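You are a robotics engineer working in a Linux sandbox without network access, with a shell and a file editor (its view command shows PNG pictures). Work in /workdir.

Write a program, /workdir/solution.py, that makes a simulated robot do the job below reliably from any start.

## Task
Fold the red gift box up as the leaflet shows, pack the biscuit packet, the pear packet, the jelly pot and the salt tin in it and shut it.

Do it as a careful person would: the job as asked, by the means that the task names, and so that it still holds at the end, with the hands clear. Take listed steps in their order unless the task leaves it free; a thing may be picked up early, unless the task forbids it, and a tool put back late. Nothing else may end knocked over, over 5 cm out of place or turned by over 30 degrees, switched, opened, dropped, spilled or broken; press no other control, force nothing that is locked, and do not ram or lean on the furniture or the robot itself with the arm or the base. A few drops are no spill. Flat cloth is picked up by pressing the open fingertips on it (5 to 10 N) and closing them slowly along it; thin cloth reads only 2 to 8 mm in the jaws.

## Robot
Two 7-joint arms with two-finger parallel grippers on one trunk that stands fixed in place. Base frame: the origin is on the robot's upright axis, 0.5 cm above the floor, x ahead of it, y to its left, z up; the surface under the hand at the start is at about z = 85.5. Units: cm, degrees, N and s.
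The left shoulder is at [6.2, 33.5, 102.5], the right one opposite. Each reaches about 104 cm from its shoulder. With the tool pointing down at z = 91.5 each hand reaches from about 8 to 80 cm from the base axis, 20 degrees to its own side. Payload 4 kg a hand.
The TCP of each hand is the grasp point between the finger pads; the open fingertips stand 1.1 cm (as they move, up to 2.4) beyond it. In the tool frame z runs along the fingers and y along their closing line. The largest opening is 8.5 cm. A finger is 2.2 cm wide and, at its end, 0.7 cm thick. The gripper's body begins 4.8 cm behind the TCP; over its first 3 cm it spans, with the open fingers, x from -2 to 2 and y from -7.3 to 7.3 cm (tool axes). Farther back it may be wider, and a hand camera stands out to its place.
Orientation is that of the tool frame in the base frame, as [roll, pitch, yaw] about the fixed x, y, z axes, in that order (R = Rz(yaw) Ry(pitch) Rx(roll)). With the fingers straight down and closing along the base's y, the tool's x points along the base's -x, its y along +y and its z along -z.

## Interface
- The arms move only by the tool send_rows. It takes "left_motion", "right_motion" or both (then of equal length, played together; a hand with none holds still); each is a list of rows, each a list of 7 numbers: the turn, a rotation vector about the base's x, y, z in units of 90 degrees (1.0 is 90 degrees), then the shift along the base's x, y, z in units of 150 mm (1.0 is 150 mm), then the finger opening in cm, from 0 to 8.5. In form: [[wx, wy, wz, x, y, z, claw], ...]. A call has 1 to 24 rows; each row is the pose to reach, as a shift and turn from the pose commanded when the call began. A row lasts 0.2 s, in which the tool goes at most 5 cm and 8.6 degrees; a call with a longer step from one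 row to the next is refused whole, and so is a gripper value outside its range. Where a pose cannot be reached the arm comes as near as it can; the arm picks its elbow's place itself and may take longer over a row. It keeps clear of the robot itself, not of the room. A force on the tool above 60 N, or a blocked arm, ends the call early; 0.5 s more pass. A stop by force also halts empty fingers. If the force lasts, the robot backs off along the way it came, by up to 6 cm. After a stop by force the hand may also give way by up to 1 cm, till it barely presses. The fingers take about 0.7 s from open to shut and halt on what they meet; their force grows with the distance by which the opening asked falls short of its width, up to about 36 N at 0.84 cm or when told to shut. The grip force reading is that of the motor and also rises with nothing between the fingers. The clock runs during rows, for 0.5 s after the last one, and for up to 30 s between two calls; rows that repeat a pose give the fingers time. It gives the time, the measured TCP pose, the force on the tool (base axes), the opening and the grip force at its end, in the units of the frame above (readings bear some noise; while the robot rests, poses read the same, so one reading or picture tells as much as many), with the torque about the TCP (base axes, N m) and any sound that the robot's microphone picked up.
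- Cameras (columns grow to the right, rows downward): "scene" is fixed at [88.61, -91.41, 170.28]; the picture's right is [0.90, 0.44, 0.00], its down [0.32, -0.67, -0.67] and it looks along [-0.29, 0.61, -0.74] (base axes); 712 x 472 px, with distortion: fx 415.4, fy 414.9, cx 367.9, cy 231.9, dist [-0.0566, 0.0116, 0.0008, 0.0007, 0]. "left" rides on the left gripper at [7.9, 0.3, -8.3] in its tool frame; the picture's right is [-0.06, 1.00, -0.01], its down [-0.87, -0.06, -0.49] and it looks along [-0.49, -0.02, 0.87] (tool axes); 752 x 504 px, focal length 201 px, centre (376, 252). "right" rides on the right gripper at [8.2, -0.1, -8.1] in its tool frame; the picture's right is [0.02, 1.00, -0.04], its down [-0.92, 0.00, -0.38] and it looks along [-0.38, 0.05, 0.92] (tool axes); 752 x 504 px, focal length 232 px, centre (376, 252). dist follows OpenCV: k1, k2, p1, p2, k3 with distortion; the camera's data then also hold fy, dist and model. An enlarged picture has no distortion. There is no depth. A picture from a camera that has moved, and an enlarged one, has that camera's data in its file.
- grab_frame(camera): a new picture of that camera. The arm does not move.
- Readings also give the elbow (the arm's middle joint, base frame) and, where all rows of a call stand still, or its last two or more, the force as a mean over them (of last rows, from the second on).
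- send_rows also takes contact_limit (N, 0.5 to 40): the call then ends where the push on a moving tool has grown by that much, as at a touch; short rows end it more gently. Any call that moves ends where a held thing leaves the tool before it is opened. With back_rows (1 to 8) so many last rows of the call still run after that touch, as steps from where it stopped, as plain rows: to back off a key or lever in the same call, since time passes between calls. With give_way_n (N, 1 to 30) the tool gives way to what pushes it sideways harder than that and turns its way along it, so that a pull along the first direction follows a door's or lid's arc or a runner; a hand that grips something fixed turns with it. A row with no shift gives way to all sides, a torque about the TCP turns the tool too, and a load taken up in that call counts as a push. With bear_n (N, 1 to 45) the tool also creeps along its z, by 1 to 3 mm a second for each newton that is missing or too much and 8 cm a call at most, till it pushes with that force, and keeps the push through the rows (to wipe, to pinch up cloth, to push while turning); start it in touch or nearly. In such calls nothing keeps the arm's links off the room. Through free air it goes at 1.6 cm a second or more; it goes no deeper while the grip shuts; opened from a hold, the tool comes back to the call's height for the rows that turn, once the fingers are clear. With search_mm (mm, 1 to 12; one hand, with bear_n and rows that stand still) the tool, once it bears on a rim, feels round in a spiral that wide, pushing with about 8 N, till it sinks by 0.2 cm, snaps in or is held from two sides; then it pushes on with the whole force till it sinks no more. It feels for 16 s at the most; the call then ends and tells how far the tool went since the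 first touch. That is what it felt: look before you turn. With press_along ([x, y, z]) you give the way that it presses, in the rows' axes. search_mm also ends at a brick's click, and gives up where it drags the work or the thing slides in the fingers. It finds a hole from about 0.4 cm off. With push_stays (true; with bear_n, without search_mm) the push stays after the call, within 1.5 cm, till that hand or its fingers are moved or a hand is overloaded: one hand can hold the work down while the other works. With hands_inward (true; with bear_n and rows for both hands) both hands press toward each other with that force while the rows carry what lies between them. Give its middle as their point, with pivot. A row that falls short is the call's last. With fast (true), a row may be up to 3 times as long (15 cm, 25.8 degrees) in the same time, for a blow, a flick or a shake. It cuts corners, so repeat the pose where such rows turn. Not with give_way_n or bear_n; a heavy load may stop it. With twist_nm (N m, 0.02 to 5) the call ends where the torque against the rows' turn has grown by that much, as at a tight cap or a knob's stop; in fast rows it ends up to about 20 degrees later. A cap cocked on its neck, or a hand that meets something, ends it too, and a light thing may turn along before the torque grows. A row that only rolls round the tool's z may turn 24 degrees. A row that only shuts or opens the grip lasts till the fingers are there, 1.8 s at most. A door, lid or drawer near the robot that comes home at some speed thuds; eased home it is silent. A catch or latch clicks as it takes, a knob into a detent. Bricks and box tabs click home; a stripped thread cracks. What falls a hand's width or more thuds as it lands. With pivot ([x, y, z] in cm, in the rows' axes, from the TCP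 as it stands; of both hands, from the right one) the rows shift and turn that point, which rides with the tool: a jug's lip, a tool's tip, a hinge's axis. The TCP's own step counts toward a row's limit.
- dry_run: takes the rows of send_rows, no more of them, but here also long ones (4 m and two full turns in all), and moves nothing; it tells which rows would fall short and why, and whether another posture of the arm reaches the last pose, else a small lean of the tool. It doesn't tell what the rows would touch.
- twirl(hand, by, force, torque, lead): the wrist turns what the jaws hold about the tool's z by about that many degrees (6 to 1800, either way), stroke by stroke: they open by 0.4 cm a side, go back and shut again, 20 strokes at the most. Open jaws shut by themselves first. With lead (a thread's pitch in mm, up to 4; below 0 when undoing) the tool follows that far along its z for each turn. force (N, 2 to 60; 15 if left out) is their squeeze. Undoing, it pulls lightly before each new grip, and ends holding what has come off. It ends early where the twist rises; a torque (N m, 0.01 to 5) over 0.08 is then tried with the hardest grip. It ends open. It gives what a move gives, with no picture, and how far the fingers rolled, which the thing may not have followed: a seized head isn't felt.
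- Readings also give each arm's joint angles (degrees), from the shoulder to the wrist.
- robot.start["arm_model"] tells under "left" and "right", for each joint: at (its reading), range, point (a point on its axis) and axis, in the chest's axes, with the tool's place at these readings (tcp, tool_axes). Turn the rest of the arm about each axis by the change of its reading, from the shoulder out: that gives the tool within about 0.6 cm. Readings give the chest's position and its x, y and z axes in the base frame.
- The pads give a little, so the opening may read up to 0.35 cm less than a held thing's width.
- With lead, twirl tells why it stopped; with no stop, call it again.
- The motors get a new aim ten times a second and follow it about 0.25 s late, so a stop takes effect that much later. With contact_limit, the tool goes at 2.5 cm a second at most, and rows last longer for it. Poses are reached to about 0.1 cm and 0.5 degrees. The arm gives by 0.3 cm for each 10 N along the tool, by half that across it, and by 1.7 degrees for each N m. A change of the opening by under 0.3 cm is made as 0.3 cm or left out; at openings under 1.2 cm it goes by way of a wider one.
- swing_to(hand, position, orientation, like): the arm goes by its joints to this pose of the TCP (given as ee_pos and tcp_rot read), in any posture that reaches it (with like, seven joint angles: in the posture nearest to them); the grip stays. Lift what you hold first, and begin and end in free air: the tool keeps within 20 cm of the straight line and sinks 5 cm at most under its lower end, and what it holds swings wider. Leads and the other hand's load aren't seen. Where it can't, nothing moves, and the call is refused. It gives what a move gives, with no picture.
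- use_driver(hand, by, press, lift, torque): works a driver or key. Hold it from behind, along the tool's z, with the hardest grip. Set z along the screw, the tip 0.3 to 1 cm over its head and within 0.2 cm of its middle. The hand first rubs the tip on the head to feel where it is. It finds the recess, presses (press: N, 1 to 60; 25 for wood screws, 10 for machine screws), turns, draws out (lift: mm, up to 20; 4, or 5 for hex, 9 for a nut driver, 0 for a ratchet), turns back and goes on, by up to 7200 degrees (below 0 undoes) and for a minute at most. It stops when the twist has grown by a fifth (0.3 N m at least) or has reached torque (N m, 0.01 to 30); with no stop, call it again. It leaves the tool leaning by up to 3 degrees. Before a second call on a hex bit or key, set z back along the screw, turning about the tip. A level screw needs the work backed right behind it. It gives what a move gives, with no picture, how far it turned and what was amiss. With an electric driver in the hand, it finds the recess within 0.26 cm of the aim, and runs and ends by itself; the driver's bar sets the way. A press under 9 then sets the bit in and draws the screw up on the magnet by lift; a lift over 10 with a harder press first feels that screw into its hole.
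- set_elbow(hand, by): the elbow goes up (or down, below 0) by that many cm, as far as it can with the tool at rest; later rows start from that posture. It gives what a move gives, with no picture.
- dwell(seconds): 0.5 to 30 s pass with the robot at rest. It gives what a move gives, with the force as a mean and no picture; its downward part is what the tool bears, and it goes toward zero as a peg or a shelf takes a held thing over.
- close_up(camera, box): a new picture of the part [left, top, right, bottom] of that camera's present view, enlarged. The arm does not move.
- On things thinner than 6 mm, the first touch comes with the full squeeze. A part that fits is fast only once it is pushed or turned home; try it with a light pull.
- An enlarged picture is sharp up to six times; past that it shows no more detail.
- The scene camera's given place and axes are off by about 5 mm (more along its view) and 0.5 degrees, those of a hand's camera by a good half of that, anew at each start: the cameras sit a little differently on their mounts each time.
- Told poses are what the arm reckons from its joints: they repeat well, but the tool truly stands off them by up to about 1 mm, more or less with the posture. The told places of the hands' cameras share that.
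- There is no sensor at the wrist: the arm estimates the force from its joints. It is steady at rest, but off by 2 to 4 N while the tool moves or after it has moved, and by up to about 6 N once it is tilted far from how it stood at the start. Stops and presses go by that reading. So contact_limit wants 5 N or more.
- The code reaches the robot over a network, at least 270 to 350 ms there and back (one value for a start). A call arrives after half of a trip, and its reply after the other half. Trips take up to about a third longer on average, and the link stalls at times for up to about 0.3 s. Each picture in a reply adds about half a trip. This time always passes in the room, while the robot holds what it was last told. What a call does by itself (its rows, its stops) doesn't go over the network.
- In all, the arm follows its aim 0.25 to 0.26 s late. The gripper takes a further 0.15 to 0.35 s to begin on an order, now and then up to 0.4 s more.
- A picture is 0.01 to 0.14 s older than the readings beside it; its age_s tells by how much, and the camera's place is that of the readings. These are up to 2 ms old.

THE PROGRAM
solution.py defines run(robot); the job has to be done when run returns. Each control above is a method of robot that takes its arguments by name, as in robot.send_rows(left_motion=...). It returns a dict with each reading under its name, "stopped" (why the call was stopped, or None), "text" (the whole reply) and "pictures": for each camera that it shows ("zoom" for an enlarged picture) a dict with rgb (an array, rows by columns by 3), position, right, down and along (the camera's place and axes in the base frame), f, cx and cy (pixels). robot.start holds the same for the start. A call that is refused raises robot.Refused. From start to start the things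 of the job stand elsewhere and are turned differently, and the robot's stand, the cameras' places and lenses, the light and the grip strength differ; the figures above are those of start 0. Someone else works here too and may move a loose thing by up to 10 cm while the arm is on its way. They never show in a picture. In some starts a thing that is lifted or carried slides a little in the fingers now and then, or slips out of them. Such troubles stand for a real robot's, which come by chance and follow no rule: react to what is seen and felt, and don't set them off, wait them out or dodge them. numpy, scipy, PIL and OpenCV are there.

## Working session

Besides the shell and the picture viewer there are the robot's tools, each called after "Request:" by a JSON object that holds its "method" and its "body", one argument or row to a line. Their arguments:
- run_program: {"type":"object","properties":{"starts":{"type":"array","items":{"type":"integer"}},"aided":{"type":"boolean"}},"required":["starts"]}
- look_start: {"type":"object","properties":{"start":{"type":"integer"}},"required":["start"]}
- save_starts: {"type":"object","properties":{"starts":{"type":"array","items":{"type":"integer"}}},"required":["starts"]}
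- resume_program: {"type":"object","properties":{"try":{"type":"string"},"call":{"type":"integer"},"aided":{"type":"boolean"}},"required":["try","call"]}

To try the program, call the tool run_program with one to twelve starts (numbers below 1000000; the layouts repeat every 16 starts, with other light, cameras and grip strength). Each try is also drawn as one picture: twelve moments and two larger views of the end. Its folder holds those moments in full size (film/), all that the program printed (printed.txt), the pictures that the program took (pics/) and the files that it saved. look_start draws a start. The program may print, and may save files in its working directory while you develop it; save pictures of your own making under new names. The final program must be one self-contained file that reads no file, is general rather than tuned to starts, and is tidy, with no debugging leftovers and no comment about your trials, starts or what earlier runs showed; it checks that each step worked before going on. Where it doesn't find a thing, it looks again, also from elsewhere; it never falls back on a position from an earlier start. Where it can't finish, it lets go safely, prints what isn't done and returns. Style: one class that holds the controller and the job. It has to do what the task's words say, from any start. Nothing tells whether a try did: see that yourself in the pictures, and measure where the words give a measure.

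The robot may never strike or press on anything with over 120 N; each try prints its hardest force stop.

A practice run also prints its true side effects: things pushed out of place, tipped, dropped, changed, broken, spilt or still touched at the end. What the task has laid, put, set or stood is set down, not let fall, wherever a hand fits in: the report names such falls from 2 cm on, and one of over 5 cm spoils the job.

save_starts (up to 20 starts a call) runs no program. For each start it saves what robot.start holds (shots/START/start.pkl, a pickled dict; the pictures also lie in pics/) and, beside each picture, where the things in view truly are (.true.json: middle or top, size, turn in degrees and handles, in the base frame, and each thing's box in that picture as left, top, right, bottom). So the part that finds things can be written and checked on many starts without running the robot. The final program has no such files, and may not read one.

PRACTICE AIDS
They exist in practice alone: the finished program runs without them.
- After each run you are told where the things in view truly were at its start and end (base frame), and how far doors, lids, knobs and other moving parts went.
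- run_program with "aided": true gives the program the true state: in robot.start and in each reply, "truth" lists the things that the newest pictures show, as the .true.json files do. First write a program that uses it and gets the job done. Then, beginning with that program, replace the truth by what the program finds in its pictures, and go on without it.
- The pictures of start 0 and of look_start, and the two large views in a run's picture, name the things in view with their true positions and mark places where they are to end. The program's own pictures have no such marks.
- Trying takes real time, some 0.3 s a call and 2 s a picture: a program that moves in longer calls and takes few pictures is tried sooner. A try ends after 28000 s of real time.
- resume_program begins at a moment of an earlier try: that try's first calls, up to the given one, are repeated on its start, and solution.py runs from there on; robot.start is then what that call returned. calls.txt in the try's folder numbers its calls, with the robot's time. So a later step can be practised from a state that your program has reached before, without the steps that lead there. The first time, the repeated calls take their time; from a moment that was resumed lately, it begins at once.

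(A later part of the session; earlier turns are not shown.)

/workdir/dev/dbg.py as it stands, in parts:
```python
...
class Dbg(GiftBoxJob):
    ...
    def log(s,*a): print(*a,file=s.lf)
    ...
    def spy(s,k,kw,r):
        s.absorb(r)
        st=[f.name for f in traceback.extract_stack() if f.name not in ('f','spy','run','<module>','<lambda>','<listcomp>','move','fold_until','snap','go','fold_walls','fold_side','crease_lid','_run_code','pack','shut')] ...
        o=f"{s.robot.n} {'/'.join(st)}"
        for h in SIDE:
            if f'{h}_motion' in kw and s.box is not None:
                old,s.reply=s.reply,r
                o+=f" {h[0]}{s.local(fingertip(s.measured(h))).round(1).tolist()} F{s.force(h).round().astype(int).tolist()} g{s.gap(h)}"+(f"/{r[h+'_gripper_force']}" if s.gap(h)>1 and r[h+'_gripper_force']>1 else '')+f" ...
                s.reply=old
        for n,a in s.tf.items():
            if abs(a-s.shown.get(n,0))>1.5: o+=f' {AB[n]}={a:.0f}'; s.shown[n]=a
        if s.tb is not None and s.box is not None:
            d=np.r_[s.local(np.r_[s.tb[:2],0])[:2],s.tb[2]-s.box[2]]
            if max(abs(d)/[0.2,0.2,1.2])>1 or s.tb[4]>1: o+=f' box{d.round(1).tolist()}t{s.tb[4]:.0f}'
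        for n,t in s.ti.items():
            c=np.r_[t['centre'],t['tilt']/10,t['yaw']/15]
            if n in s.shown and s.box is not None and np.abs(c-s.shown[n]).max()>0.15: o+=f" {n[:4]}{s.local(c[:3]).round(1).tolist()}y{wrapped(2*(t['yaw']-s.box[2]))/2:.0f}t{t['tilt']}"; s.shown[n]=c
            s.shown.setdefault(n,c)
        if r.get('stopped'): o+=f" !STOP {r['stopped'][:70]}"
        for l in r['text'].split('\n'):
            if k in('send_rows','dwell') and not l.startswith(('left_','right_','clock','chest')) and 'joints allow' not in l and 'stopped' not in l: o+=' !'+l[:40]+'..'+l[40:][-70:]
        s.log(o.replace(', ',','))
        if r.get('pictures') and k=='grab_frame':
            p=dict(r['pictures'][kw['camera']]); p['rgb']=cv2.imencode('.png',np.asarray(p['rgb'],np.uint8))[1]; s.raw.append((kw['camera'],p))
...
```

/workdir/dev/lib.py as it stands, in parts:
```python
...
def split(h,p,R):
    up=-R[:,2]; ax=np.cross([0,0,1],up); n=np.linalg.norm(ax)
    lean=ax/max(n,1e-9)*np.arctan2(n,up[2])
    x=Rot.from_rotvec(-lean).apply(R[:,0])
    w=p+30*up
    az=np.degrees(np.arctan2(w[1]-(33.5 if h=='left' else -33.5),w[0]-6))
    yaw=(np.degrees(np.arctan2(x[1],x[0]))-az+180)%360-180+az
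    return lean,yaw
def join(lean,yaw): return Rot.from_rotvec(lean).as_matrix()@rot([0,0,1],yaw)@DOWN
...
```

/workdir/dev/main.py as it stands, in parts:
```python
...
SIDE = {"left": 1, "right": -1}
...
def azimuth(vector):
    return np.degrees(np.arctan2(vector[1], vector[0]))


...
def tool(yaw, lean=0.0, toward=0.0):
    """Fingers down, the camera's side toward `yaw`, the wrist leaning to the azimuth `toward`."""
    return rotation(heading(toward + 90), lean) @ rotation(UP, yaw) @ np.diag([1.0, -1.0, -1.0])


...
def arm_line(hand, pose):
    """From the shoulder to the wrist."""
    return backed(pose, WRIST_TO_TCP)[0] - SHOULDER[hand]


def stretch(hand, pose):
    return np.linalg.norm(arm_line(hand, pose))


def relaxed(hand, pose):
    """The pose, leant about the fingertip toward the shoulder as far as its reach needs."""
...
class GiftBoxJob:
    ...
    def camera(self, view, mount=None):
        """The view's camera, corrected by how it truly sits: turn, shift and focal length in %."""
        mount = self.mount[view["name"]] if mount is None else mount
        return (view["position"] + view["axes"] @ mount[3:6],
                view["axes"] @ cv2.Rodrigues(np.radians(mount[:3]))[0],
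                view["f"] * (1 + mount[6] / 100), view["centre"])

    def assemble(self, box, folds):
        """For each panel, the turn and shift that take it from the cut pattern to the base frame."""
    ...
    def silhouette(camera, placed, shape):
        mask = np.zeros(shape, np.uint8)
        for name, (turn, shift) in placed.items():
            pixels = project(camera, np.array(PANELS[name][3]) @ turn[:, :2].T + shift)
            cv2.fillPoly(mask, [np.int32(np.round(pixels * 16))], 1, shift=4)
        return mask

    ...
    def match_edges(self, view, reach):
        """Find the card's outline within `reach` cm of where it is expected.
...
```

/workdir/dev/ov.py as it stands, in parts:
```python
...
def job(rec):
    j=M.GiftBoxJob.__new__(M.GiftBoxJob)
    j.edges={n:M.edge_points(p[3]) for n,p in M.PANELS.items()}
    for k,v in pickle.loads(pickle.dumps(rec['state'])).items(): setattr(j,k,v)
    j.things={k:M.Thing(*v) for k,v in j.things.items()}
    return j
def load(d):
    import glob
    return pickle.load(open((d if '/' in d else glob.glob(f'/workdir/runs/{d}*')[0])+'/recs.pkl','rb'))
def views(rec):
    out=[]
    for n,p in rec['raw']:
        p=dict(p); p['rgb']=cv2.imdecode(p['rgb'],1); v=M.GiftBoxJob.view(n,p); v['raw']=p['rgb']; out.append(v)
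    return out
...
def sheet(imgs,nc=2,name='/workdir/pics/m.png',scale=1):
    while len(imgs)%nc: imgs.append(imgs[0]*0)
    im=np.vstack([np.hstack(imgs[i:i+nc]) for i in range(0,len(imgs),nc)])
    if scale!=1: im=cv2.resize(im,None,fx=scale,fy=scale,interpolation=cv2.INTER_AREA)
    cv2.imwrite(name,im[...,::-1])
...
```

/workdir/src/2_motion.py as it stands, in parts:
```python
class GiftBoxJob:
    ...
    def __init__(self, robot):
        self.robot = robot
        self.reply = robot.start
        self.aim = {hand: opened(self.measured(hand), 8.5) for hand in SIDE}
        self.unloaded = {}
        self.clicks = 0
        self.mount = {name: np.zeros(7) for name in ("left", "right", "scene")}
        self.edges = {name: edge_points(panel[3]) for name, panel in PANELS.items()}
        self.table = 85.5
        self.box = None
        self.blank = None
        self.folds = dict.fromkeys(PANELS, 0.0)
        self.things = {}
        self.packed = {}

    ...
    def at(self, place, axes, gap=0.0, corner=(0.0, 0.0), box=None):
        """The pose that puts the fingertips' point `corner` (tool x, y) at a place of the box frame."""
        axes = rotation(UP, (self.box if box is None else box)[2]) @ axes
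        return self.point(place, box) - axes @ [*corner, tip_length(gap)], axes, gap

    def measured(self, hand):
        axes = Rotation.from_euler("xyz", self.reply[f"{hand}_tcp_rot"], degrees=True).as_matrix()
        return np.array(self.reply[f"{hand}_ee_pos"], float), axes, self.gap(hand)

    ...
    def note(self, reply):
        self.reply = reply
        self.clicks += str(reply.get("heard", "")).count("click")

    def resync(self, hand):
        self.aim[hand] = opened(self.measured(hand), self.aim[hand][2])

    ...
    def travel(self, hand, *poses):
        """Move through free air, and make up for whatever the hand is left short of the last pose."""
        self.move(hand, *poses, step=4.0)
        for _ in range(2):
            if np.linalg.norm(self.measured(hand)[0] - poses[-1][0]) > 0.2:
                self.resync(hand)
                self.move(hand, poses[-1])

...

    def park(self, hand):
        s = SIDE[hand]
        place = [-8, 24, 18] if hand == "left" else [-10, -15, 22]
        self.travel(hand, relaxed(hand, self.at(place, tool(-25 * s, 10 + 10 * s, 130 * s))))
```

```bash
cd /workdir; cut -c1-220 $(./last)/log.txt
```

```text
223 hop/travel l[-7.9,13.7,24.5] F[0,0,0] g0.0 D55 RFE=90 RT=95 RO=90 RI=85 RBE=90 FW=90 TF=61 RW=88 LW=92 BW=89 LID=-24 LFE=90 box[-0.4,-0.1,0.8]t0
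224 sight_things/sight_things box[-0.4,-0.1,0.8]t0
225 hop/travel l[-4.4,23.0,24.6] F[0,0,1] g0.0 D55 box[-0.4,-0.1,0.8]t0
226 sight_things/sight_things box[-0.4,-0.1,0.8]t0
SIGHT jell[-0.02, -0.14, 0.19]L0.06 pear[-0.06, -0.19, 0.29]L-0.21y0 salt[0.05, -0.15, 0.26]L0.04 bisc[-0.03, -0.16, 0.2]L-0.11y-1
227 slide/ease r[-2.5,-10.0,2.9] F[-2,-1,3] g0.65 D38 box[-0.4,-0.1,0.8]t0
228 make_room/slide r[-2.5,-19.4,2.9] F[0,0,-1] g0.65 D33 box[-0.4,-9.4,0.8]t0
229 slide/press r[-2.4,-10.1,2.9] F[0,0,11] g0.65 D33 box[-0.3,-0.2,0.5]t0
230 let_go/ease r[-2.5,-10.2,2.9] F[0,0,0] g0.65 D33 box[-0.4,-0.3,0.5]t0
231 let_go/grip r[-2.5,-10.1,2.9] F[1,0,0] g2.52 D33 box[-0.3,-0.2,0.5]t0
232 make_room/let_go r[-4.5,-10.2,12.3] F[0,-1,0] g2.52 D37 box[-0.3,-0.2,0.5]t0
233 park/travel r[-10.0,-14.9,22.0] F[2,0,0] g0.0 D52 box[-0.3,-0.2,0.5]t0
234 hop/travel l[6.7,34.8,9.9] F[-1,-2,1] g6.62 D48 box[-0.3,-0.2,0.5]t0
235 unmoved/unmoved box[-0.3,-0.2,0.5]t0
UNMOVED True bisc[-0.06, -0.03, 0.2]L-0.12y-1
236 pick/travel l[6.7,34.8,6.4] F[0,-2,0] g6.62 D47 box[-0.3,-0.2,0.5]t0
237 unmoved/unmoved box[-0.3,-0.2,0.5]t0
UNMOVED True bisc[-0.01, -0.05, 0.2]L-0.13y-1
238 fn/pick l[6.7,34.9,2.8] F[0,-2,2] g6.62 D45 box[-0.3,-0.2,0.5]t0
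239 unmoved/unmoved box[-0.3,-0.2,0.5]t0
UNMOVED True bisc[0.01, -0.04, 0.2]L-0.13y-1
240 squeeze/grip l[6.9,34.9,2.5] F[-1,-2,2] g4.75 D45 box[-0.3,-0.2,0.5]t0
241 squeeze/grip l[6.9,35.0,2.5] F[-1,-2,2] g4.64/6.0 D45 box[-0.3,-0.2,0.5]t0
242 fn/look box[-0.3,-0.2,0.5]t0
LOOK [0.38, 0.13, 0.75] moved [-0.7, -0.3, -0.2] []
243 in_hand/in_hand box[0.4,0.1,0.8]t0
INHAND [0.36 0.09 0.62]
244 fn/put l[-2.5,12.5,9.3] F[-1,-2,-1] g4.64/5.7 D49 LT=92 LO=90 LI=88 LBE=90 box[0.4,0.1,0.8]t0 bisc[-2.8,12.5,9.3]y-0t0 !left hand out of reach,approached as fa.. 1 at its end (1 is at the shoulder); short by 0.8 cm a
245 fn/grip l[-2.8,12.6,9.7] F[-1,-2,0] g6.98 D49 box[0.4,-0.2,0.8]t0 bisc[-3.0,18.2,1.3]y-0t180
246 hop/travel l[-0.1,30.8,16.6] F[-1,0,0] g0.0 D53 box[0.4,-0.2,0.8]t0
247 hop/travel l[-0.1,31.1,16.6] F[0,-1,0] g0.0 D53 box[0.4,-0.2,0.8]t0
248 sight_things/sight_things box[0.4,-0.2,0.8]t0
249 hop/travel l[1.3,41.1,16.6] F[1,0,-1] g0.0 D53 box[0.4,-0.2,0.8]t0
250 sight_things/sight_things box[0.4,-0.2,0.8]t0
SIGHT pear[-0.04, -0.09, 0.14]L-0.13y-0 salt[0.02, -0.05, 0.15]L0.03 jell[-0.04, -0.07, 0.11]L0.01
251 hop/travel l[-0.1,31.1,16.7] F[-1,1,0] g0.0 D53 box[0.4,-0.2,0.8]t0
252 sight_things/sight_things box[0.4,-0.2,0.8]t0
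253 hop/travel l[1.3,41.1,16.6] F[0,-1,1] g0.0 D53 box[0.4,-0.2,0.8]t0
254 sight_things/sight_things box[0.4,-0.2,0.8]t0
SIGHT pear[-0.05, -0.05, 0.16]L-0.14y-0 salt[0.04, -0.01, 0.21]L-0.00 jell[-0.05, -0.03, 0.12]L0.07
255 hop/travel l[-8.4,15.1,24.6] F[0,1,0] g0.0 D58 box[0.4,-0.2,0.8]t0
256 sight_things/sight_things box[0.4,-0.2,0.8]t0
257 hop/travel l[-3.2,23.8,24.6] F[0,0,-1] g0.0 D57 box[0.4,-0.2,0.8]t0
258 sight_things/sight_things box[0.4,-0.2,0.8]t0
SIGHT pear[0.01, -0.13, 0.27]L-0.22y0 salt[0.09, -0.08, 0.25]L-0.10 jell[0.01, -0.1, 0.22]L0.23
259 hop/travel l[-6.1,10.9,24.6] F[-1,0,0] g0.0 D61 box[0.4,-0.2,0.8]t0 !left hand out of reach,approached as fa.. 1 at its end (1 is at the shoulder); short by 2.3 cm and 1.0 degrees)
260 hop/travel l[-6.1,10.8,24.6] F[0,0,1] g0.0 D61 box[0.4,-0.2,0.8]t0 !left hand out of reach,approached as fa.. 1 at its end (1 is at the shoulder); short by 2.5 cm and 1.0 degrees)
261 hop/travel l[-6.0,10.8,24.7] F[0,0,1] g0.0 D60 box[0.4,-0.2,0.8]t0 !left hand out of reach,approached as fa.. 1 at its end (1 is at the shoulder); short by 2.5 cm and 1.0 degrees)
262 sight_things/sight_things box[0.4,-0.2,0.8]t0
263 hop/travel l[-5.9,10.8,24.7] F[0,0,1] g0.0 D61 box[0.4,-0.2,0.8]t0 !left hand out of reach,approached as fa.. 1 at its end (1 is at the shoulder); short by 2.6 cm and 3.0 degrees)
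264 hop/travel l[-5.8,10.7,24.7] F[0,0,1] g0.0 D61 box[0.4,-0.2,0.8]t0 !left hand out of reach,approached as fa.. 1 at its end (1 is at the shoulder); short by 2.5 cm and 3.0 degrees)
265 hop/travel l[-5.7,10.7,24.7] F[0,0,1] g0.0 D61 box[0.4,-0.2,0.8]t0 !left hand out of reach,approached as fa.. 1 at its end (1 is at the shoulder); short by 2.4 cm and 3.0 degrees)
266 sight_things/sight_things box[0.4,-0.2,0.8]t0
SIGHT pear[0.51, 0.82, -1.39]L0.02y0 jell[0.07, 0.12, -0.15]L0.15
267 hop/travel l[-16.8,18.6,24.6] F[0,1,1] g0.0 D52 box[0.4,-0.2,0.8]t0
268 sight_things/sight_things box[0.4,-0.2,0.8]t0
269 hop/travel l[-11.5,27.0,24.6] F[-1,0,1] g0.0 D52 box[0.4,-0.2,0.8]t0
270 sight_things/sight_things box[0.4,-0.2,0.8]t0
SIGHT pear[0.07, -0.14, 0.02]L-0.16y-0 salt[0.07, -0.11, 0.17]L0.01 jell[0.0, -0.12, 0.09]L0.18
271 hop/travel l[1.4,17.4,24.6] F[0,0,2] g0.0 D63 box[0.4,-0.2,0.8]t0
272 sight_things/sight_things box[0.4,-0.2,0.8]t0
273 hop/travel l[5.3,26.7,24.6] F[0,-1,2] g0.0 D63 box[0.4,-0.2,0.8]t0
274 sight_things/sight_things box[0.4,-0.2,0.8]t0
SIGHT pear[0.03, -0.13, 0.34]L-0.23y0 jell[0.05, -0.1, 0.3]L0.05
275 hop/travel l[-15.9,34.8,16.6] F[-1,0,0] g0.0 D41 box[0.4,-0.2,0.8]t0
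276 sight_things/sight_things box[0.4,-0.2,0.8]t0
277 hop/travel l[-15.0,44.8,16.6] F[0,1,1] g0.0 D41 box[0.4,-0.2,0.8]t0
278 sight_things/sight_things box[0.4,-0.2,0.8]t0
SIGHT jell[-0.22, -0.02, 0.2]L1.33 salt[-0.04, -0.12, 0.16]L0.03
279 hop/travel l[2.3,34.8,16.6] F[-1,-1,-2] g0.0 D54 box[0.4,-0.2,0.8]t0
280 sight_things/sight_things box[0.4,-0.2,0.8]t0
281 hop/travel l[2.8,44.8,16.6] F[0,-1,0] g0.0 D54 box[0.4,-0.2,0.8]t0
282 sight_things/sight_things box[0.4,-0.2,0.8]t0
SIGHT pear[-0.09, -0.12, 0.09]L-0.14y0 jell[-0.09, -0.07, 0.11]L0.01
283 hop/travel l[-12.9,51.9,16.6] F[-1,0,0] g0.0 D43 box[0.4,-0.2,0.8]t0
284 sight_things/sight_things box[0.4,-0.2,0.8]t0
285 hop/travel l[-17.2,60.8,16.7] F[-1,0,0] g0.0 D43 box[0.4,-0.2,0.8]t0
286 sight_things/sight_things box[0.4,-0.2,0.8]t0
SIGHT jell[-0.14, -0.25, -0.1]L-0.03 salt[-0.09, -0.19, -0.02]L0.01
287 hop/travel l[4.1,52.7,16.6] F[-1,0,0] g0.0 D56 box[0.4,-0.2,0.8]t0
288 sight_things/sight_things box[0.4,-0.2,0.8]t0
289 hop/travel l[1.1,62.2,16.7] F[0,-1,0] g0.0 D56 box[0.4,-0.2,0.8]t0
290 sight_things/sight_things box[0.4,-0.2,0.8]t0
SIGHT jell[-0.15, -0.09, 0.1]L0.05 pear[-0.1, -0.08, 0.11]L-0.17y0 salt[-0.08, -0.06, 0.15]L-0.01
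Traceback (most recent call last):
  File "solution.py", line 1209, in go
    try: fn()
         ~~^^
  File "solution.py", line 1222, in fn
    j.pack(); j.shut()
    ~~~~~~^^
  File "solution.py", line 1058, in pack
    self.find_thing(name)
    ~~~~~~~~~~~~~~~^^^^^^
  File "solution.py", line 916, in find_thing
    self.require(any(name in self.sight_things(spot) for spot in spots), f"the {name} isn't to be seen")
    ~~~~~~~~~~~~^^^^^^^^^^^^^^^^^^^^^^^^^^^^^^^^^^^^^^^^^^^^^^^^^^^^^^^^^^^^^^^^^^^^^^^^^^^^^^^^^^^^^^^^
  File "solution.py", line 544, in require
    raise RuntimeError(trouble)
RuntimeError: the biscuit packet isn't to be seen
```

```bash
cd /workdir && python3 - <<'EOF'
import pickle,numpy as np
st=pickle.load(open('shots/0/start.pkl','rb'))
for h in ('left','right'):
    m=st['arm_model'][h]
    print(h,{k:v for k,v in m.items() if k!='joints'})
    for j in m['joints']: print(j)
EOF
sed -n 244,246p runs/041_start0/calls.txt | cut -c1-300; ls dev
```

```text
left {'at': [22.43, -1.41, -4.95, 82.21, -0.19, 99.36, 152.69], 'range': [[-175.0, 175.0], [-126.0, 126.0], [-175.0, 175.0], [2.0, 145.0], [-175.0, 175.0], [-117.0, 117.0], [-175.0, 175.0]], 'point': [[6.0, 33.0, -12.84], [6.21, 33.5, 0.0], [5.97, 34.28, 21.03], [5.2, 33.92, 42.06], [23.17, 23.88, 45.39], [32.45, 19.05, 47.08], [32.39, 19.04, 30.34]], 'axis': [[0.0, 0.0, -1.0], [0.3816, 0.9243, 0.0], [-0.0227, 0.0094, 0.9997], [0.4599, 0.888, 0.0021], [0.8764, -0.4543, 0.1597], [0.4604, 0.8877, -0.0012], [-0.0032, 0.0003, -1.0]], 'slides': [False, False, False, False, False, False, False], 'tcp': [32.34, 19.05, 16.13], 'tool_axes': [[-1.0, 0.0017, 0.0032], [0.0017, 1.0, 0.0003], [-0.0032, 0.0003, -1.0]]}
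244 608.6 s send_rows
245 610.4 s send_rows
246 613.4 s send_rows
_res.py
col.py
dbg.py
e1.py
e10.py
e11.py
e2.py
e3.py
e4.py
e5.py
e6.py
e7.py
e8.py
e9.py
fit0.py
lib.py
main.py
ov.py
ph.py
t_lab.py
t_lab0.py
t_spot.py
vis.pyTraceback (most recent call last):
  File "<stdin>", line 6, in <module>
KeyError: 'joints'
```

View /workdir/runs/041_start0/film.png

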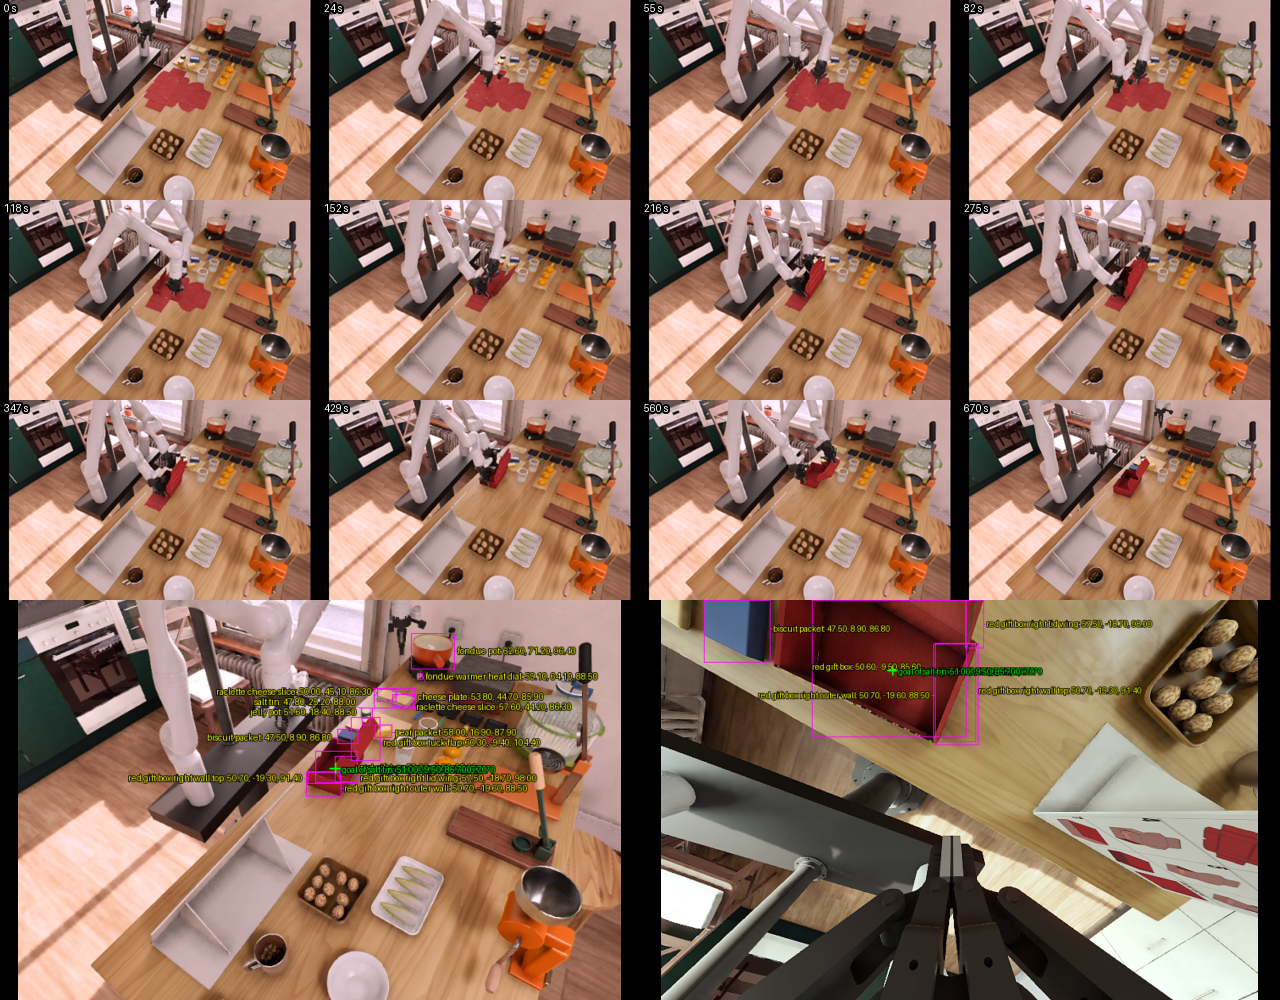

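```bash
cd /workdir && python3 - <<'EOF'
p='/workdir/dev/dbg.py'; s=open(p).read()
s=s.replace('''+f" D{stretch(h,s.measured(h)):.0f}"''','''+f" D{stretch(h,s.measured(h)):.0f} J{np.round(r[h+'_joint angles']).astype(int).tolist()}"''')
s=s.replace("if f'{h}_motion' in kw and","if (f'{h}_motion' in kw or kw.get('hand')==h) and")
s=s.replace("o+=' !'+l[:40]+'..'+l[40:][-70:]","o+=' !'+(l if len(l)<130 else l[:25]+'..'+l[-100:])")
open(p,'w').write(s)
p='/workdir/src/2_motion.py'; s=open(p).read()
s=s.replace('''    def park(self, hand):
        s = SIDE[hand]
        place = [-8, 24, 18] if hand == "left" else [-10, -15, 22]
        self.travel(hand, relaxed(hand, self.at(place, tool(-25 * s, 10 + 10 * s, 130 * s))))
''','''    def park(self, hand):
        s = SIDE[hand]
        place = [-8, 24, 18] if hand == "left" else [-10, -15, 22]
        self.travel(hand, relaxed(hand, self.at(place, tool(-25 * s, 10 + 10 * s, 130 * s))))
        self.unwind(hand)

    def unwind(self, hand):
        """Joints 1 and 3 can wind up against each other till one is at its end: turn them back."""
        joints = self.reply[f"{hand}_joint angles"]
        if abs(joints[2]) > 90:
            like = [-azimuth(arm_line(hand, self.aim[hand])), 0.0, 0.0, joints[3], 0.0, *joints[5:]]
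            self.note(self.robot.swing_to(hand=hand, position=self.reply[f"{hand}_ee_pos"],
                                          orientation=self.reply[f"{hand}_tcp_rot"], like=like))
            self.resync(hand)
''')
open(p,'w').write(s)
EOF
./build
```

```text
(no output)
```

Request:
{"method": "run_program", "body": {
  "starts": [0],
  "aided": true
}}

```text
start 0: the program ran to its end; ended at 612 s after 244 calls; force stops 0; side effects: none; picture: runs/042_start0/film.png
truly, at the start (base frame, cm): red gift box middle [51.0, -11.0, 85.6], turned -90.0 degrees; biscuit packet middle [57.9, 25.7, 88.0], turned 13.0 degrees; red gift box inside top [51.4, -11.0, 85.7], turned -90.0 degrees; pear packet middle [58.0, 16.9, 87.9], turned 37.0 degrees; jelly pot middle [49.5, 16.2, 88.5], turned 45.0 degrees; salt tin middle [47.8, 25.2, 88.0], turned 12.0 degrees; red gift box front wall middle [42.0, -11.0, 85.6], turned to 0.0 degrees (shut 90.0, open 0.0); red gift box left front ear middle [42.2, 1.6, 85.6], turned to -0.0 degrees (shut 90.0, open 0.0); red gift box right front ear middle [42.1, -23.5, 85.6], turned to -0.0 degrees (shut 90.0, open 0.0); red gift box left outer wall middle [51.1, 2.0, 85.6], turned to 0.0 degrees (shut 90.0, open 0.0); red gift box right outer wall middle [50.9, -24.0, 85.6], turned to 0.0 degrees (shut 90.0, open 0.0); red gift box left wall top middle [51.1, 5.1, 85.6], turned to 0.0 degrees (shut 90.0, open 0.0); red gift box right wall top middle [50.9, -27.1, 85.6], turned to 0.0 degrees (shut 90.0, open 0.0); red gift box left inner wall middle [51.1, 8.2, 85.6], turned to 0.0 degrees (shut 90.0, open 0.0); red gift box back wall middle [60.0, -11.1, 85.6], turned to -0.0 degrees (shut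 90.0, open 0.0); red gift box right inner wall middle [50.9, -30.2, 85.6], turned to 0.0 degrees (shut 90.0, open 0.0)
truly, at the end (base frame, cm): red gift box middle [51.2, -8.9, 85.6], turned -91.0 degrees; biscuit packet middle [51.3, -5.0, 87.0], turned -1.0 degrees; red gift box inside top [51.6, -8.9, 85.7], turned -91.0 degrees; pear packet middle [58.0, 16.9, 87.9], turned 37.0 degrees; jelly pot middle [49.5, 16.2, 88.5], turned 45.0 degrees; salt tin middle [47.8, 25.2, 88.0], turned 12.0 degrees; red gift box left wall top middle [51.3, 1.0, 91.4], turned to 95.6 degrees (shut 90.0, open 0.0); red gift box left lid wing middle [58.1, 0.3, 98.0], turned to 89.2 degrees (shut 90.0, open 0.0); red gift box lid middle [59.9, -9.0, 96.8], turned to -24.3 degrees (shut 90.0, open 0.0); red gift box left inner wall middle [51.3, 0.7, 88.5], turned to 83.7 degrees (shut 90.0, open 0.0); red gift box front wall middle [45.0, -8.9, 88.5], turned to 89.6 degrees (shut 90.0, open 0.0); red gift box left front ear middle [47.8, 1.0, 88.4], turned to 89.5 degrees (shut 90.0, open 0.0); red gift box left back ear middle [54.7, 0.9, 88.4], turned to 89.5 degrees (shut 90.0, open 0.0); red gift box back wall middle [57.3, -9.0, 88.5], turned to 89.0 degrees (shut 90.0, open 0.0); red gift box tuck flap middle [61.0, -9.0, 104.3], turned to 61.0 degrees (shut 90.0, open 0.0); red gift box right wall top middle [51.1, -18.8, 91.4], turned to 96.3 degrees (shut 90.0, open 0.0)
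truly, parts that move: red gift box front wall turns from 90 (shut) to 0 (open) degrees: 0 at the start, 0 to 153.8 on the way, 89.6 at the end; red gift box left front ear turns from 90 (shut) to 0 (open) degrees: -0 at the start, -44.4 to 151.9 on the way, 89.5 at the end; red gift box right front ear turns from 90 (shut) to 0 (open) degrees: -0 at the start, -44.4 to 151.7 on the way, 89.5 at the end; red gift box left outer wall turns from 90 (shut) to 0 (open) degrees: 0 at the start, -0.6 to 90.3 on the way, 89.6 at the end; red gift box right outer wall turns from 90 (shut) to 0 (open) degrees: 0 at the start, 0 to 90.4 on the way, 89.6 at the end; red gift box left wall top turns from 90 (shut) to 0 (open) degrees: 0 at the start, 0 to 102.6 on the way, 95.6 at the end; red gift box right wall top turns from 90 (shut) to 0 (open) degrees: 0 at the start, 0 to 103.9 on the way, 96.3 at the end; red gift box left inner wall turns from 90 (shut) to 0 (open) degrees: 0 at the start, 0 to 105.1 on the way, 83.7 at the end
FAILED AttributeError("'dict' object has no attribute 'append'")
```

```bash
cd /workdir; cat > jl <<'EOF'
#!/usr/bin/env python3
import sys,re
for h in 'lr':
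    last=None; out=[]
    for l in open(sys.argv[1]+'/log.txt'):
        m=re.match(r'(\d+) (\S+) '+h+r'\[.* J\[(.*?)\]',l)
        if m:
            q=[int(x) for x in m[3].split(',')]
            if last is None or abs(q[2]-last)>25 or 'unwind' in m[2]: out.append(f"{m[1]}{'U' if 'unwind' in m[2] else ''}:{q[0]},{q[1]},{q[2]}"); last=q[2]
    print(h,' '.join(out))
EOF
chmod +x jl; ./jl $(./last)
```

```text
l 1:17,3,-3 79:-34,31,-54 81:27,27,-2 82:68,38,44 84:9,23,-15 88:-33,38,-44 98:12,21,-13 100:70,38,38 137:34,17,7 139:73,24,43 211:63,56,84
r 2:45,9,15 70:57,27,42 89:21,23,13 92:54,26,39 129:80,12,65 135:6,32,39 148:81,42,70 169:101,35,96 175:15,44,45
```

```bash
cd /workdir && sed -i 's/self.packed = {}/self.packed = []/' src/2_motion.py; ls -l --time-style=full-iso runs/042_start0 | cut -c30-; grep -n "LOOK\|SURVEY\|!" runs/042_start0/log.txt | cut -c1-150 | sed 's/moved//'; awk '$1>=196 && $1<=212' runs/042_start0/log.txt | grep -v "^LOOK" | cut -c1-150; tail -32 runs/042_start0/log.txt | head -22 | cut -c1-200
```

```text
5193 1970-01-01 00:00:00.000000000 +0000 calls.txt
4096 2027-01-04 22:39:28.004805413 +0000 film
1995 1970-01-01 00:00:00.000000000 +0000 film.png
3202 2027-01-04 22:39:00.329054643 +0000 log.txt
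4096 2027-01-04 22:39:00.224700315 +0000 pics
  65 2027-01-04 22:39:00.329054643 +0000 printed.txt
7066 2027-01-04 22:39:00.361054645 +0000 recs.pkl
0196 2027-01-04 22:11:05.778183211 +0000 solution.py
7:7 survey/survey r[0.0,0.0,0.2] F[0,0,2] g0.0 D53 J[40,37,22,89,-16,58,-13] box[-0.1,-0.6,0.3]t0 !STOP stopped in row 14 (right hand): the force on t
19:SURVEY [ 50.9 -11.   -0.6] [0.13, 0.02, 0.58] dz -0.01 {'left': [0.02, -0.2, 0.26, 0.32, -0.22, -0.3, -0.51], 'right': [-0.38, -0.55, 0.23, 0.18, 0
25:LOOK [0.07, 0.05, 0.65]  [0.1, -0.0, -0.1] []
35:LOOK [0.04, 0.21, 0.5]  [0.0, -0.2, 0.2] [('FW', 91, 91.0)]
42:LOOK [-0.01, -0.01, 0.21]  [0.0, 0.2, 0.3] [('RFE', 93, 89.8)]
51:LOOK [-0.01, 0.07, -0.02]  [0.0, -0.1, 0.2] [('RBE', 90, 90.5)]
59:LOOK [0.06, 0.17, -0.24]  [-0.2, 0.0, 0.2] []
70:LOOK [0.04, -0.04, 0.59]  [-0.1, 0.2, -0.8] [('BW', 28, 28.2)]
80:LOOK [0.28, 0.24, 0.78]  [-0.2, -0.1, -1.2] [('BW', 90, 91.8)]
87:LOOK [0.39, -0.01, 1.13]  [-0.1, 0.3, -0.3] [('LFE', 98, 89.2)]
95:LOOK [0.14, -0.02, 0.71]  [0.4, -0.1, -0.6] [('LBE', 90, 97.3)]
108:LOOK [-0.31, -0.04, -2.44]  [0.2, -0.1, 4.1] [('LO', 47, None)]
120:LOOK [0.15, 0.08, 1.01]  [-0.5, -0.0, -3.5] []
124:112 seat_tabs/press l[0.9,9.9,6.4] F[1,-2,5] g0.0 D49 J[76,32,42,100,-5,33,-37] LT=88 LI=91 !heard: click,click
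136:LOOK [0.05, 0.02, 1.1]  [0.1, 0.1, -0.1] []
148:LOOK [-0.08, 0.08, 0.44]  [-0.1, -0.2, -0.9] [('BW', 87, 87.9)]
160:LOOK [-0.14, -0.02, 0.11]  [0.1, 0.1, 0.3] [('RO', 49, None)]
172:LOOK [0.58, 0.18, -0.06]  [-0.7, -0.3, 0.2] []
176:160 seat_tabs/press r[1.0,-9.8,6.5] F[0,0,9] g0.0 D42 J[90,39,81,114,-50,38,13] RT=89 RI=91 box[0.5,0.2,-0.1]t0 !heard: click,click
191:LOOK [0.13, 0.19, 1.07]  [0.4, 0.2, -0.5] [('LID', -2, 0.2)]
199:LOOK [0.05, 0.23, -0.34]  [-0.0, -0.1, 1.4] [('RW', 102, 88.4)]
202:LOOK [-0.23, 0.18, 0.01]  [0.3, 0.1, -0.3] []
214:LOOK [0.43, 0.15, 1.13]  [-0.8, -0.0, -0.6] [('LID', 7, 0.3)]
222:LOOK [-1.61, -0.75, -10.64]  [1.9, 1.1, 11.8] [('LW', 90, 89.3)]
229:LOOK [-0.19, -0.3, 1.23]  [-1.2, -0.7, -11.9] [('LID', -2, 0.8), ('TF', -1, 0.5)]
239:LOOK [-0.45, -0.09, 1.25]  [0.3, -0.1, -0.0] [('LID', -28, None), ('TF', 61, 61.0)]
264:LOOK [0.35, 0.11, 0.19]  [-0.9, -0.4, 0.4] []
196 _run_module_as_main/fold_wing l[12.3,13.6,10.4] F[1,4,2] g4.64 D61 J[15,45,32,69,-59,86,114] box[0.4,0.2,1.1]t0
197 _run_module_as_main/fold_wing l[5.3,7.5,12.4] F[1,3,3] g3.02 D56 J[25,35,33,83,-58,79,113] LW=131 LID=-2 box[0.5,0.1,0.1]t1
198 fold_wing/crease l[6.0,7.5,12.4] F[0,3,3] g1.58 D56 J[24,36,32,82,-58,80,113] LW=150 box[0.5,0.1,0.1]t0
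199 crease/wait RI=86 box[0.4,0.1,0.1]t0
200 fold_wing/crease l[5.6,16.6,18.7] F[0,2,2] g4.61 D58 J[16,33,36,76,-54,92,114] RT=95 LW=89 box[0.4,0.1,1.1]t0
201 _run_module_as_main/look box[0.4,0.1,1.1]t0
202 fold_tuck/travel l[4.4,2.0,25.4] F[2,1,3] g6.98 D57 J[37,23,37,80,-52,73,90] box[-1.6,-0.6,-10.6]t0
203 _run_module_as_main/fold_tuck l[4.8,2.0,20.8] F[2,0,2] g6.98 D55 J[36,25,35,85,-55,68,96] box[-1.6,-0.7,-10.6]t0
204 fold_tuck/grip l[4.8,1.6,20.3] F[2,2,2] g0.58 D55 J[35,26,35,84,-54,70,97] TF=13 box[-1.9,-0.6,-9.6]t1
205 fold_tuck/grip l[4.8,1.6,20.4] F[2,2,2] g4.0 D55 J[36,25,36,85,-54,68,96] LID=1 TF=0 box[-1.6,-0.7,-10.6]t0
206 _run_module_as_main/fold_tuck l[4.2,7.1,27.4] F[0,1,1] g4.0 D57 J[33,19,39,80,-50,78,93] box[-1.6,-0.7,-10.6]t0
207 fold_tuck/look box[-1.6,-0.7,-10.6]t0
208 fold_tuck/travel l[7.6,1.9,25.3] F[1,2,1] g6.98 D66 J[25,39,32,53,-57,97,87] box[-0.2,-0.3,1.2]t0
209 _run_module_as_main/fold_tuck l[7.2,2.0,20.9] F[0,2,3] g6.98 D64 J[27,39,33,61,-58,91,93] box[-0.2,-0.3,1.2]t0
210 fold_tuck/grip l[7.1,1.5,20.3] F[0,2,3] g0.22 D64 J[27,39,33,62,-58,91,93] LID=-4 box[-0.2,-0.3,0.2]t0
211 _run_module_as_main/fold_tuck l[13.4,1.8,15.1] F[-1,-2,4] g0.22 D41 J[63,56,84,116,-126,82,175] LID=-45 TF=106 box[-0.2,-0.1,1.2]t0
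212 fold_tuck/wait box[-0.2,-0.2,1.2]t0
231 unmoved/unmoved box[-0.6,-0.3,0.6]t0
UNMOVED True bisc[-0.01, -0.1, 0.07]L-0.12y-1
232 _run_module_as_main/pick l[5.8,34.7,2.8] F[0,-2,0] g6.73 D45 J[61,62,94,107,-73,70,37] box[-0.6,-0.3,0.6]t0
233 unmoved/unmoved box[-0.6,-0.3,0.6]t0
UNMOVED True bisc[0.0, -0.08, 0.07]L-0.12y-1
234 squeeze/grip l[5.9,34.7,2.4] F[0,-2,0] g4.82 D45 J[61,62,94,107,-73,70,37] box[-0.6,-0.3,0.6]t0
235 squeeze/grip l[5.9,34.7,2.4] F[0,-2,0] g4.68/4.1 D45 J[61,62,94,107,-73,70,37] box[-0.6,-0.3,0.6]t0
236 _run_module_as_main/look box[-0.6,-0.3,0.6]t0
LOOK [0.35, 0.11, 0.19] moved [-0.9, -0.4, 0.4] []
237 in_hand/in_hand box[0.3,0.1,0.2]t0
INHAND [0.25 0.04 0.66]
238 _run_module_as_main/put l[0.6,4.1,9.4] F[-1,-2,0] g4.68/3.6 D57 J[86,66,102,82,-68,84,1] box[0.3,0.1,0.2]t0 bisc[0.3,4.2,9.5]y0t0
239 in_hand/in_hand box[0.3,0.1,0.2]t0
INHAND [0.29 0.02 0.62]
240 _run_module_as_main/put l[0.6,4.1,4.2] F[0,0,1] g4.68/4.6 D55 J[87,70,99,87,-71,80,3] box[0.3,0.1,0.2]t0 bisc[0.3,4.1,4.3]y0t0
241 _run_module_as_main/put l[0.6,4.1,1.4] F[0,-2,0] g4.68/4.8 D54 J[87,72,98,89,-74,78,4] box[0.3,0.1,0.2]t0 bisc[0.4,4.1,1.5]y0t0
242 put/grip l[0.6,4.1,1.5] F[0,-2,1] g5.54 D54 J[87,72,98,89,-74,78,4] box[0.2,0.5,-0.8]t0 bisc[0.3,4.4,1.5]y-1t0
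243 _run_module_as_main/put l[0.6,4.1,9.4] F[0,0,0] g5.54 D57 J[86,66,102,82,-68,84,1] box[0.2,0.5,-0.8]t0
244 unmoved/unmoved box[0.2,0.5,-0.8]t0
UNMOVED True bisc[-0.11, -0.08, 0.09]L-0.06y0
Traceback (most recent call last):
  File "solution.py", line 1219, in go
```

```bash
cd /workdir && nproc && ./build && cat > dev/ov2.py <<'EOF'
from ov import *
imgs=[]
for a in sys.argv[1:]:
    if not a.isdigit(): recs=load(a); continue
    r=next(r for r in recs if r['n']==int(a) and r['raw']); j=job(r); vs=views(r)
    j.folds.update({k:v for k,v in r['tf'].items() if k in r.get('fresh',r['tf'])}); j.box=r['tb'][:3]
    for v in vs:
        im=v['raw'].copy()
        m=j.silhouette(j.camera(v),j.assemble(j.box,j.folds),im.shape[:2])
        im[(m>0)&(cv2.erode(m,np.ones((3,3)))==0)]=(0,255,255)
        for p in j.match_edges(v,1.2)[1]: cv2.circle(im,tuple(int(round(x)) for x in p),2,(0,255,0),-1)
        cv2.putText(im,a,(5,20),0,0.7,(255,255,0),2); imgs.append(im)
sheet(imgs)
EOF
cd dev; python3 - <<'EOF'
from ov import *
print([(r['n'],[x[0][0] for x in r['raw']]) for r in load('042_') if r['kind']=='locate'])
EOF
python3 ov2.py 042_ 156 194 201 236
```

```text
2
[(23, ['l', 'r']), (32, ['r']), (38, ['r']), (46, ['r']), (53, ['l', 'r']), (63, ['l', 'r']), (72, ['l']), (78, ['l']), (85, ['l']), (97, ['l']), (108, ['l']), (123, ['l']), (134, ['r']), (145, ['r']), (156, ['r']), (174, ['r']), (181, ['r']), (183, ['r']), (194, ['l']), (201, ['l']), (207, ['l']), (216, ['l']), (236, ['r'])]
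```

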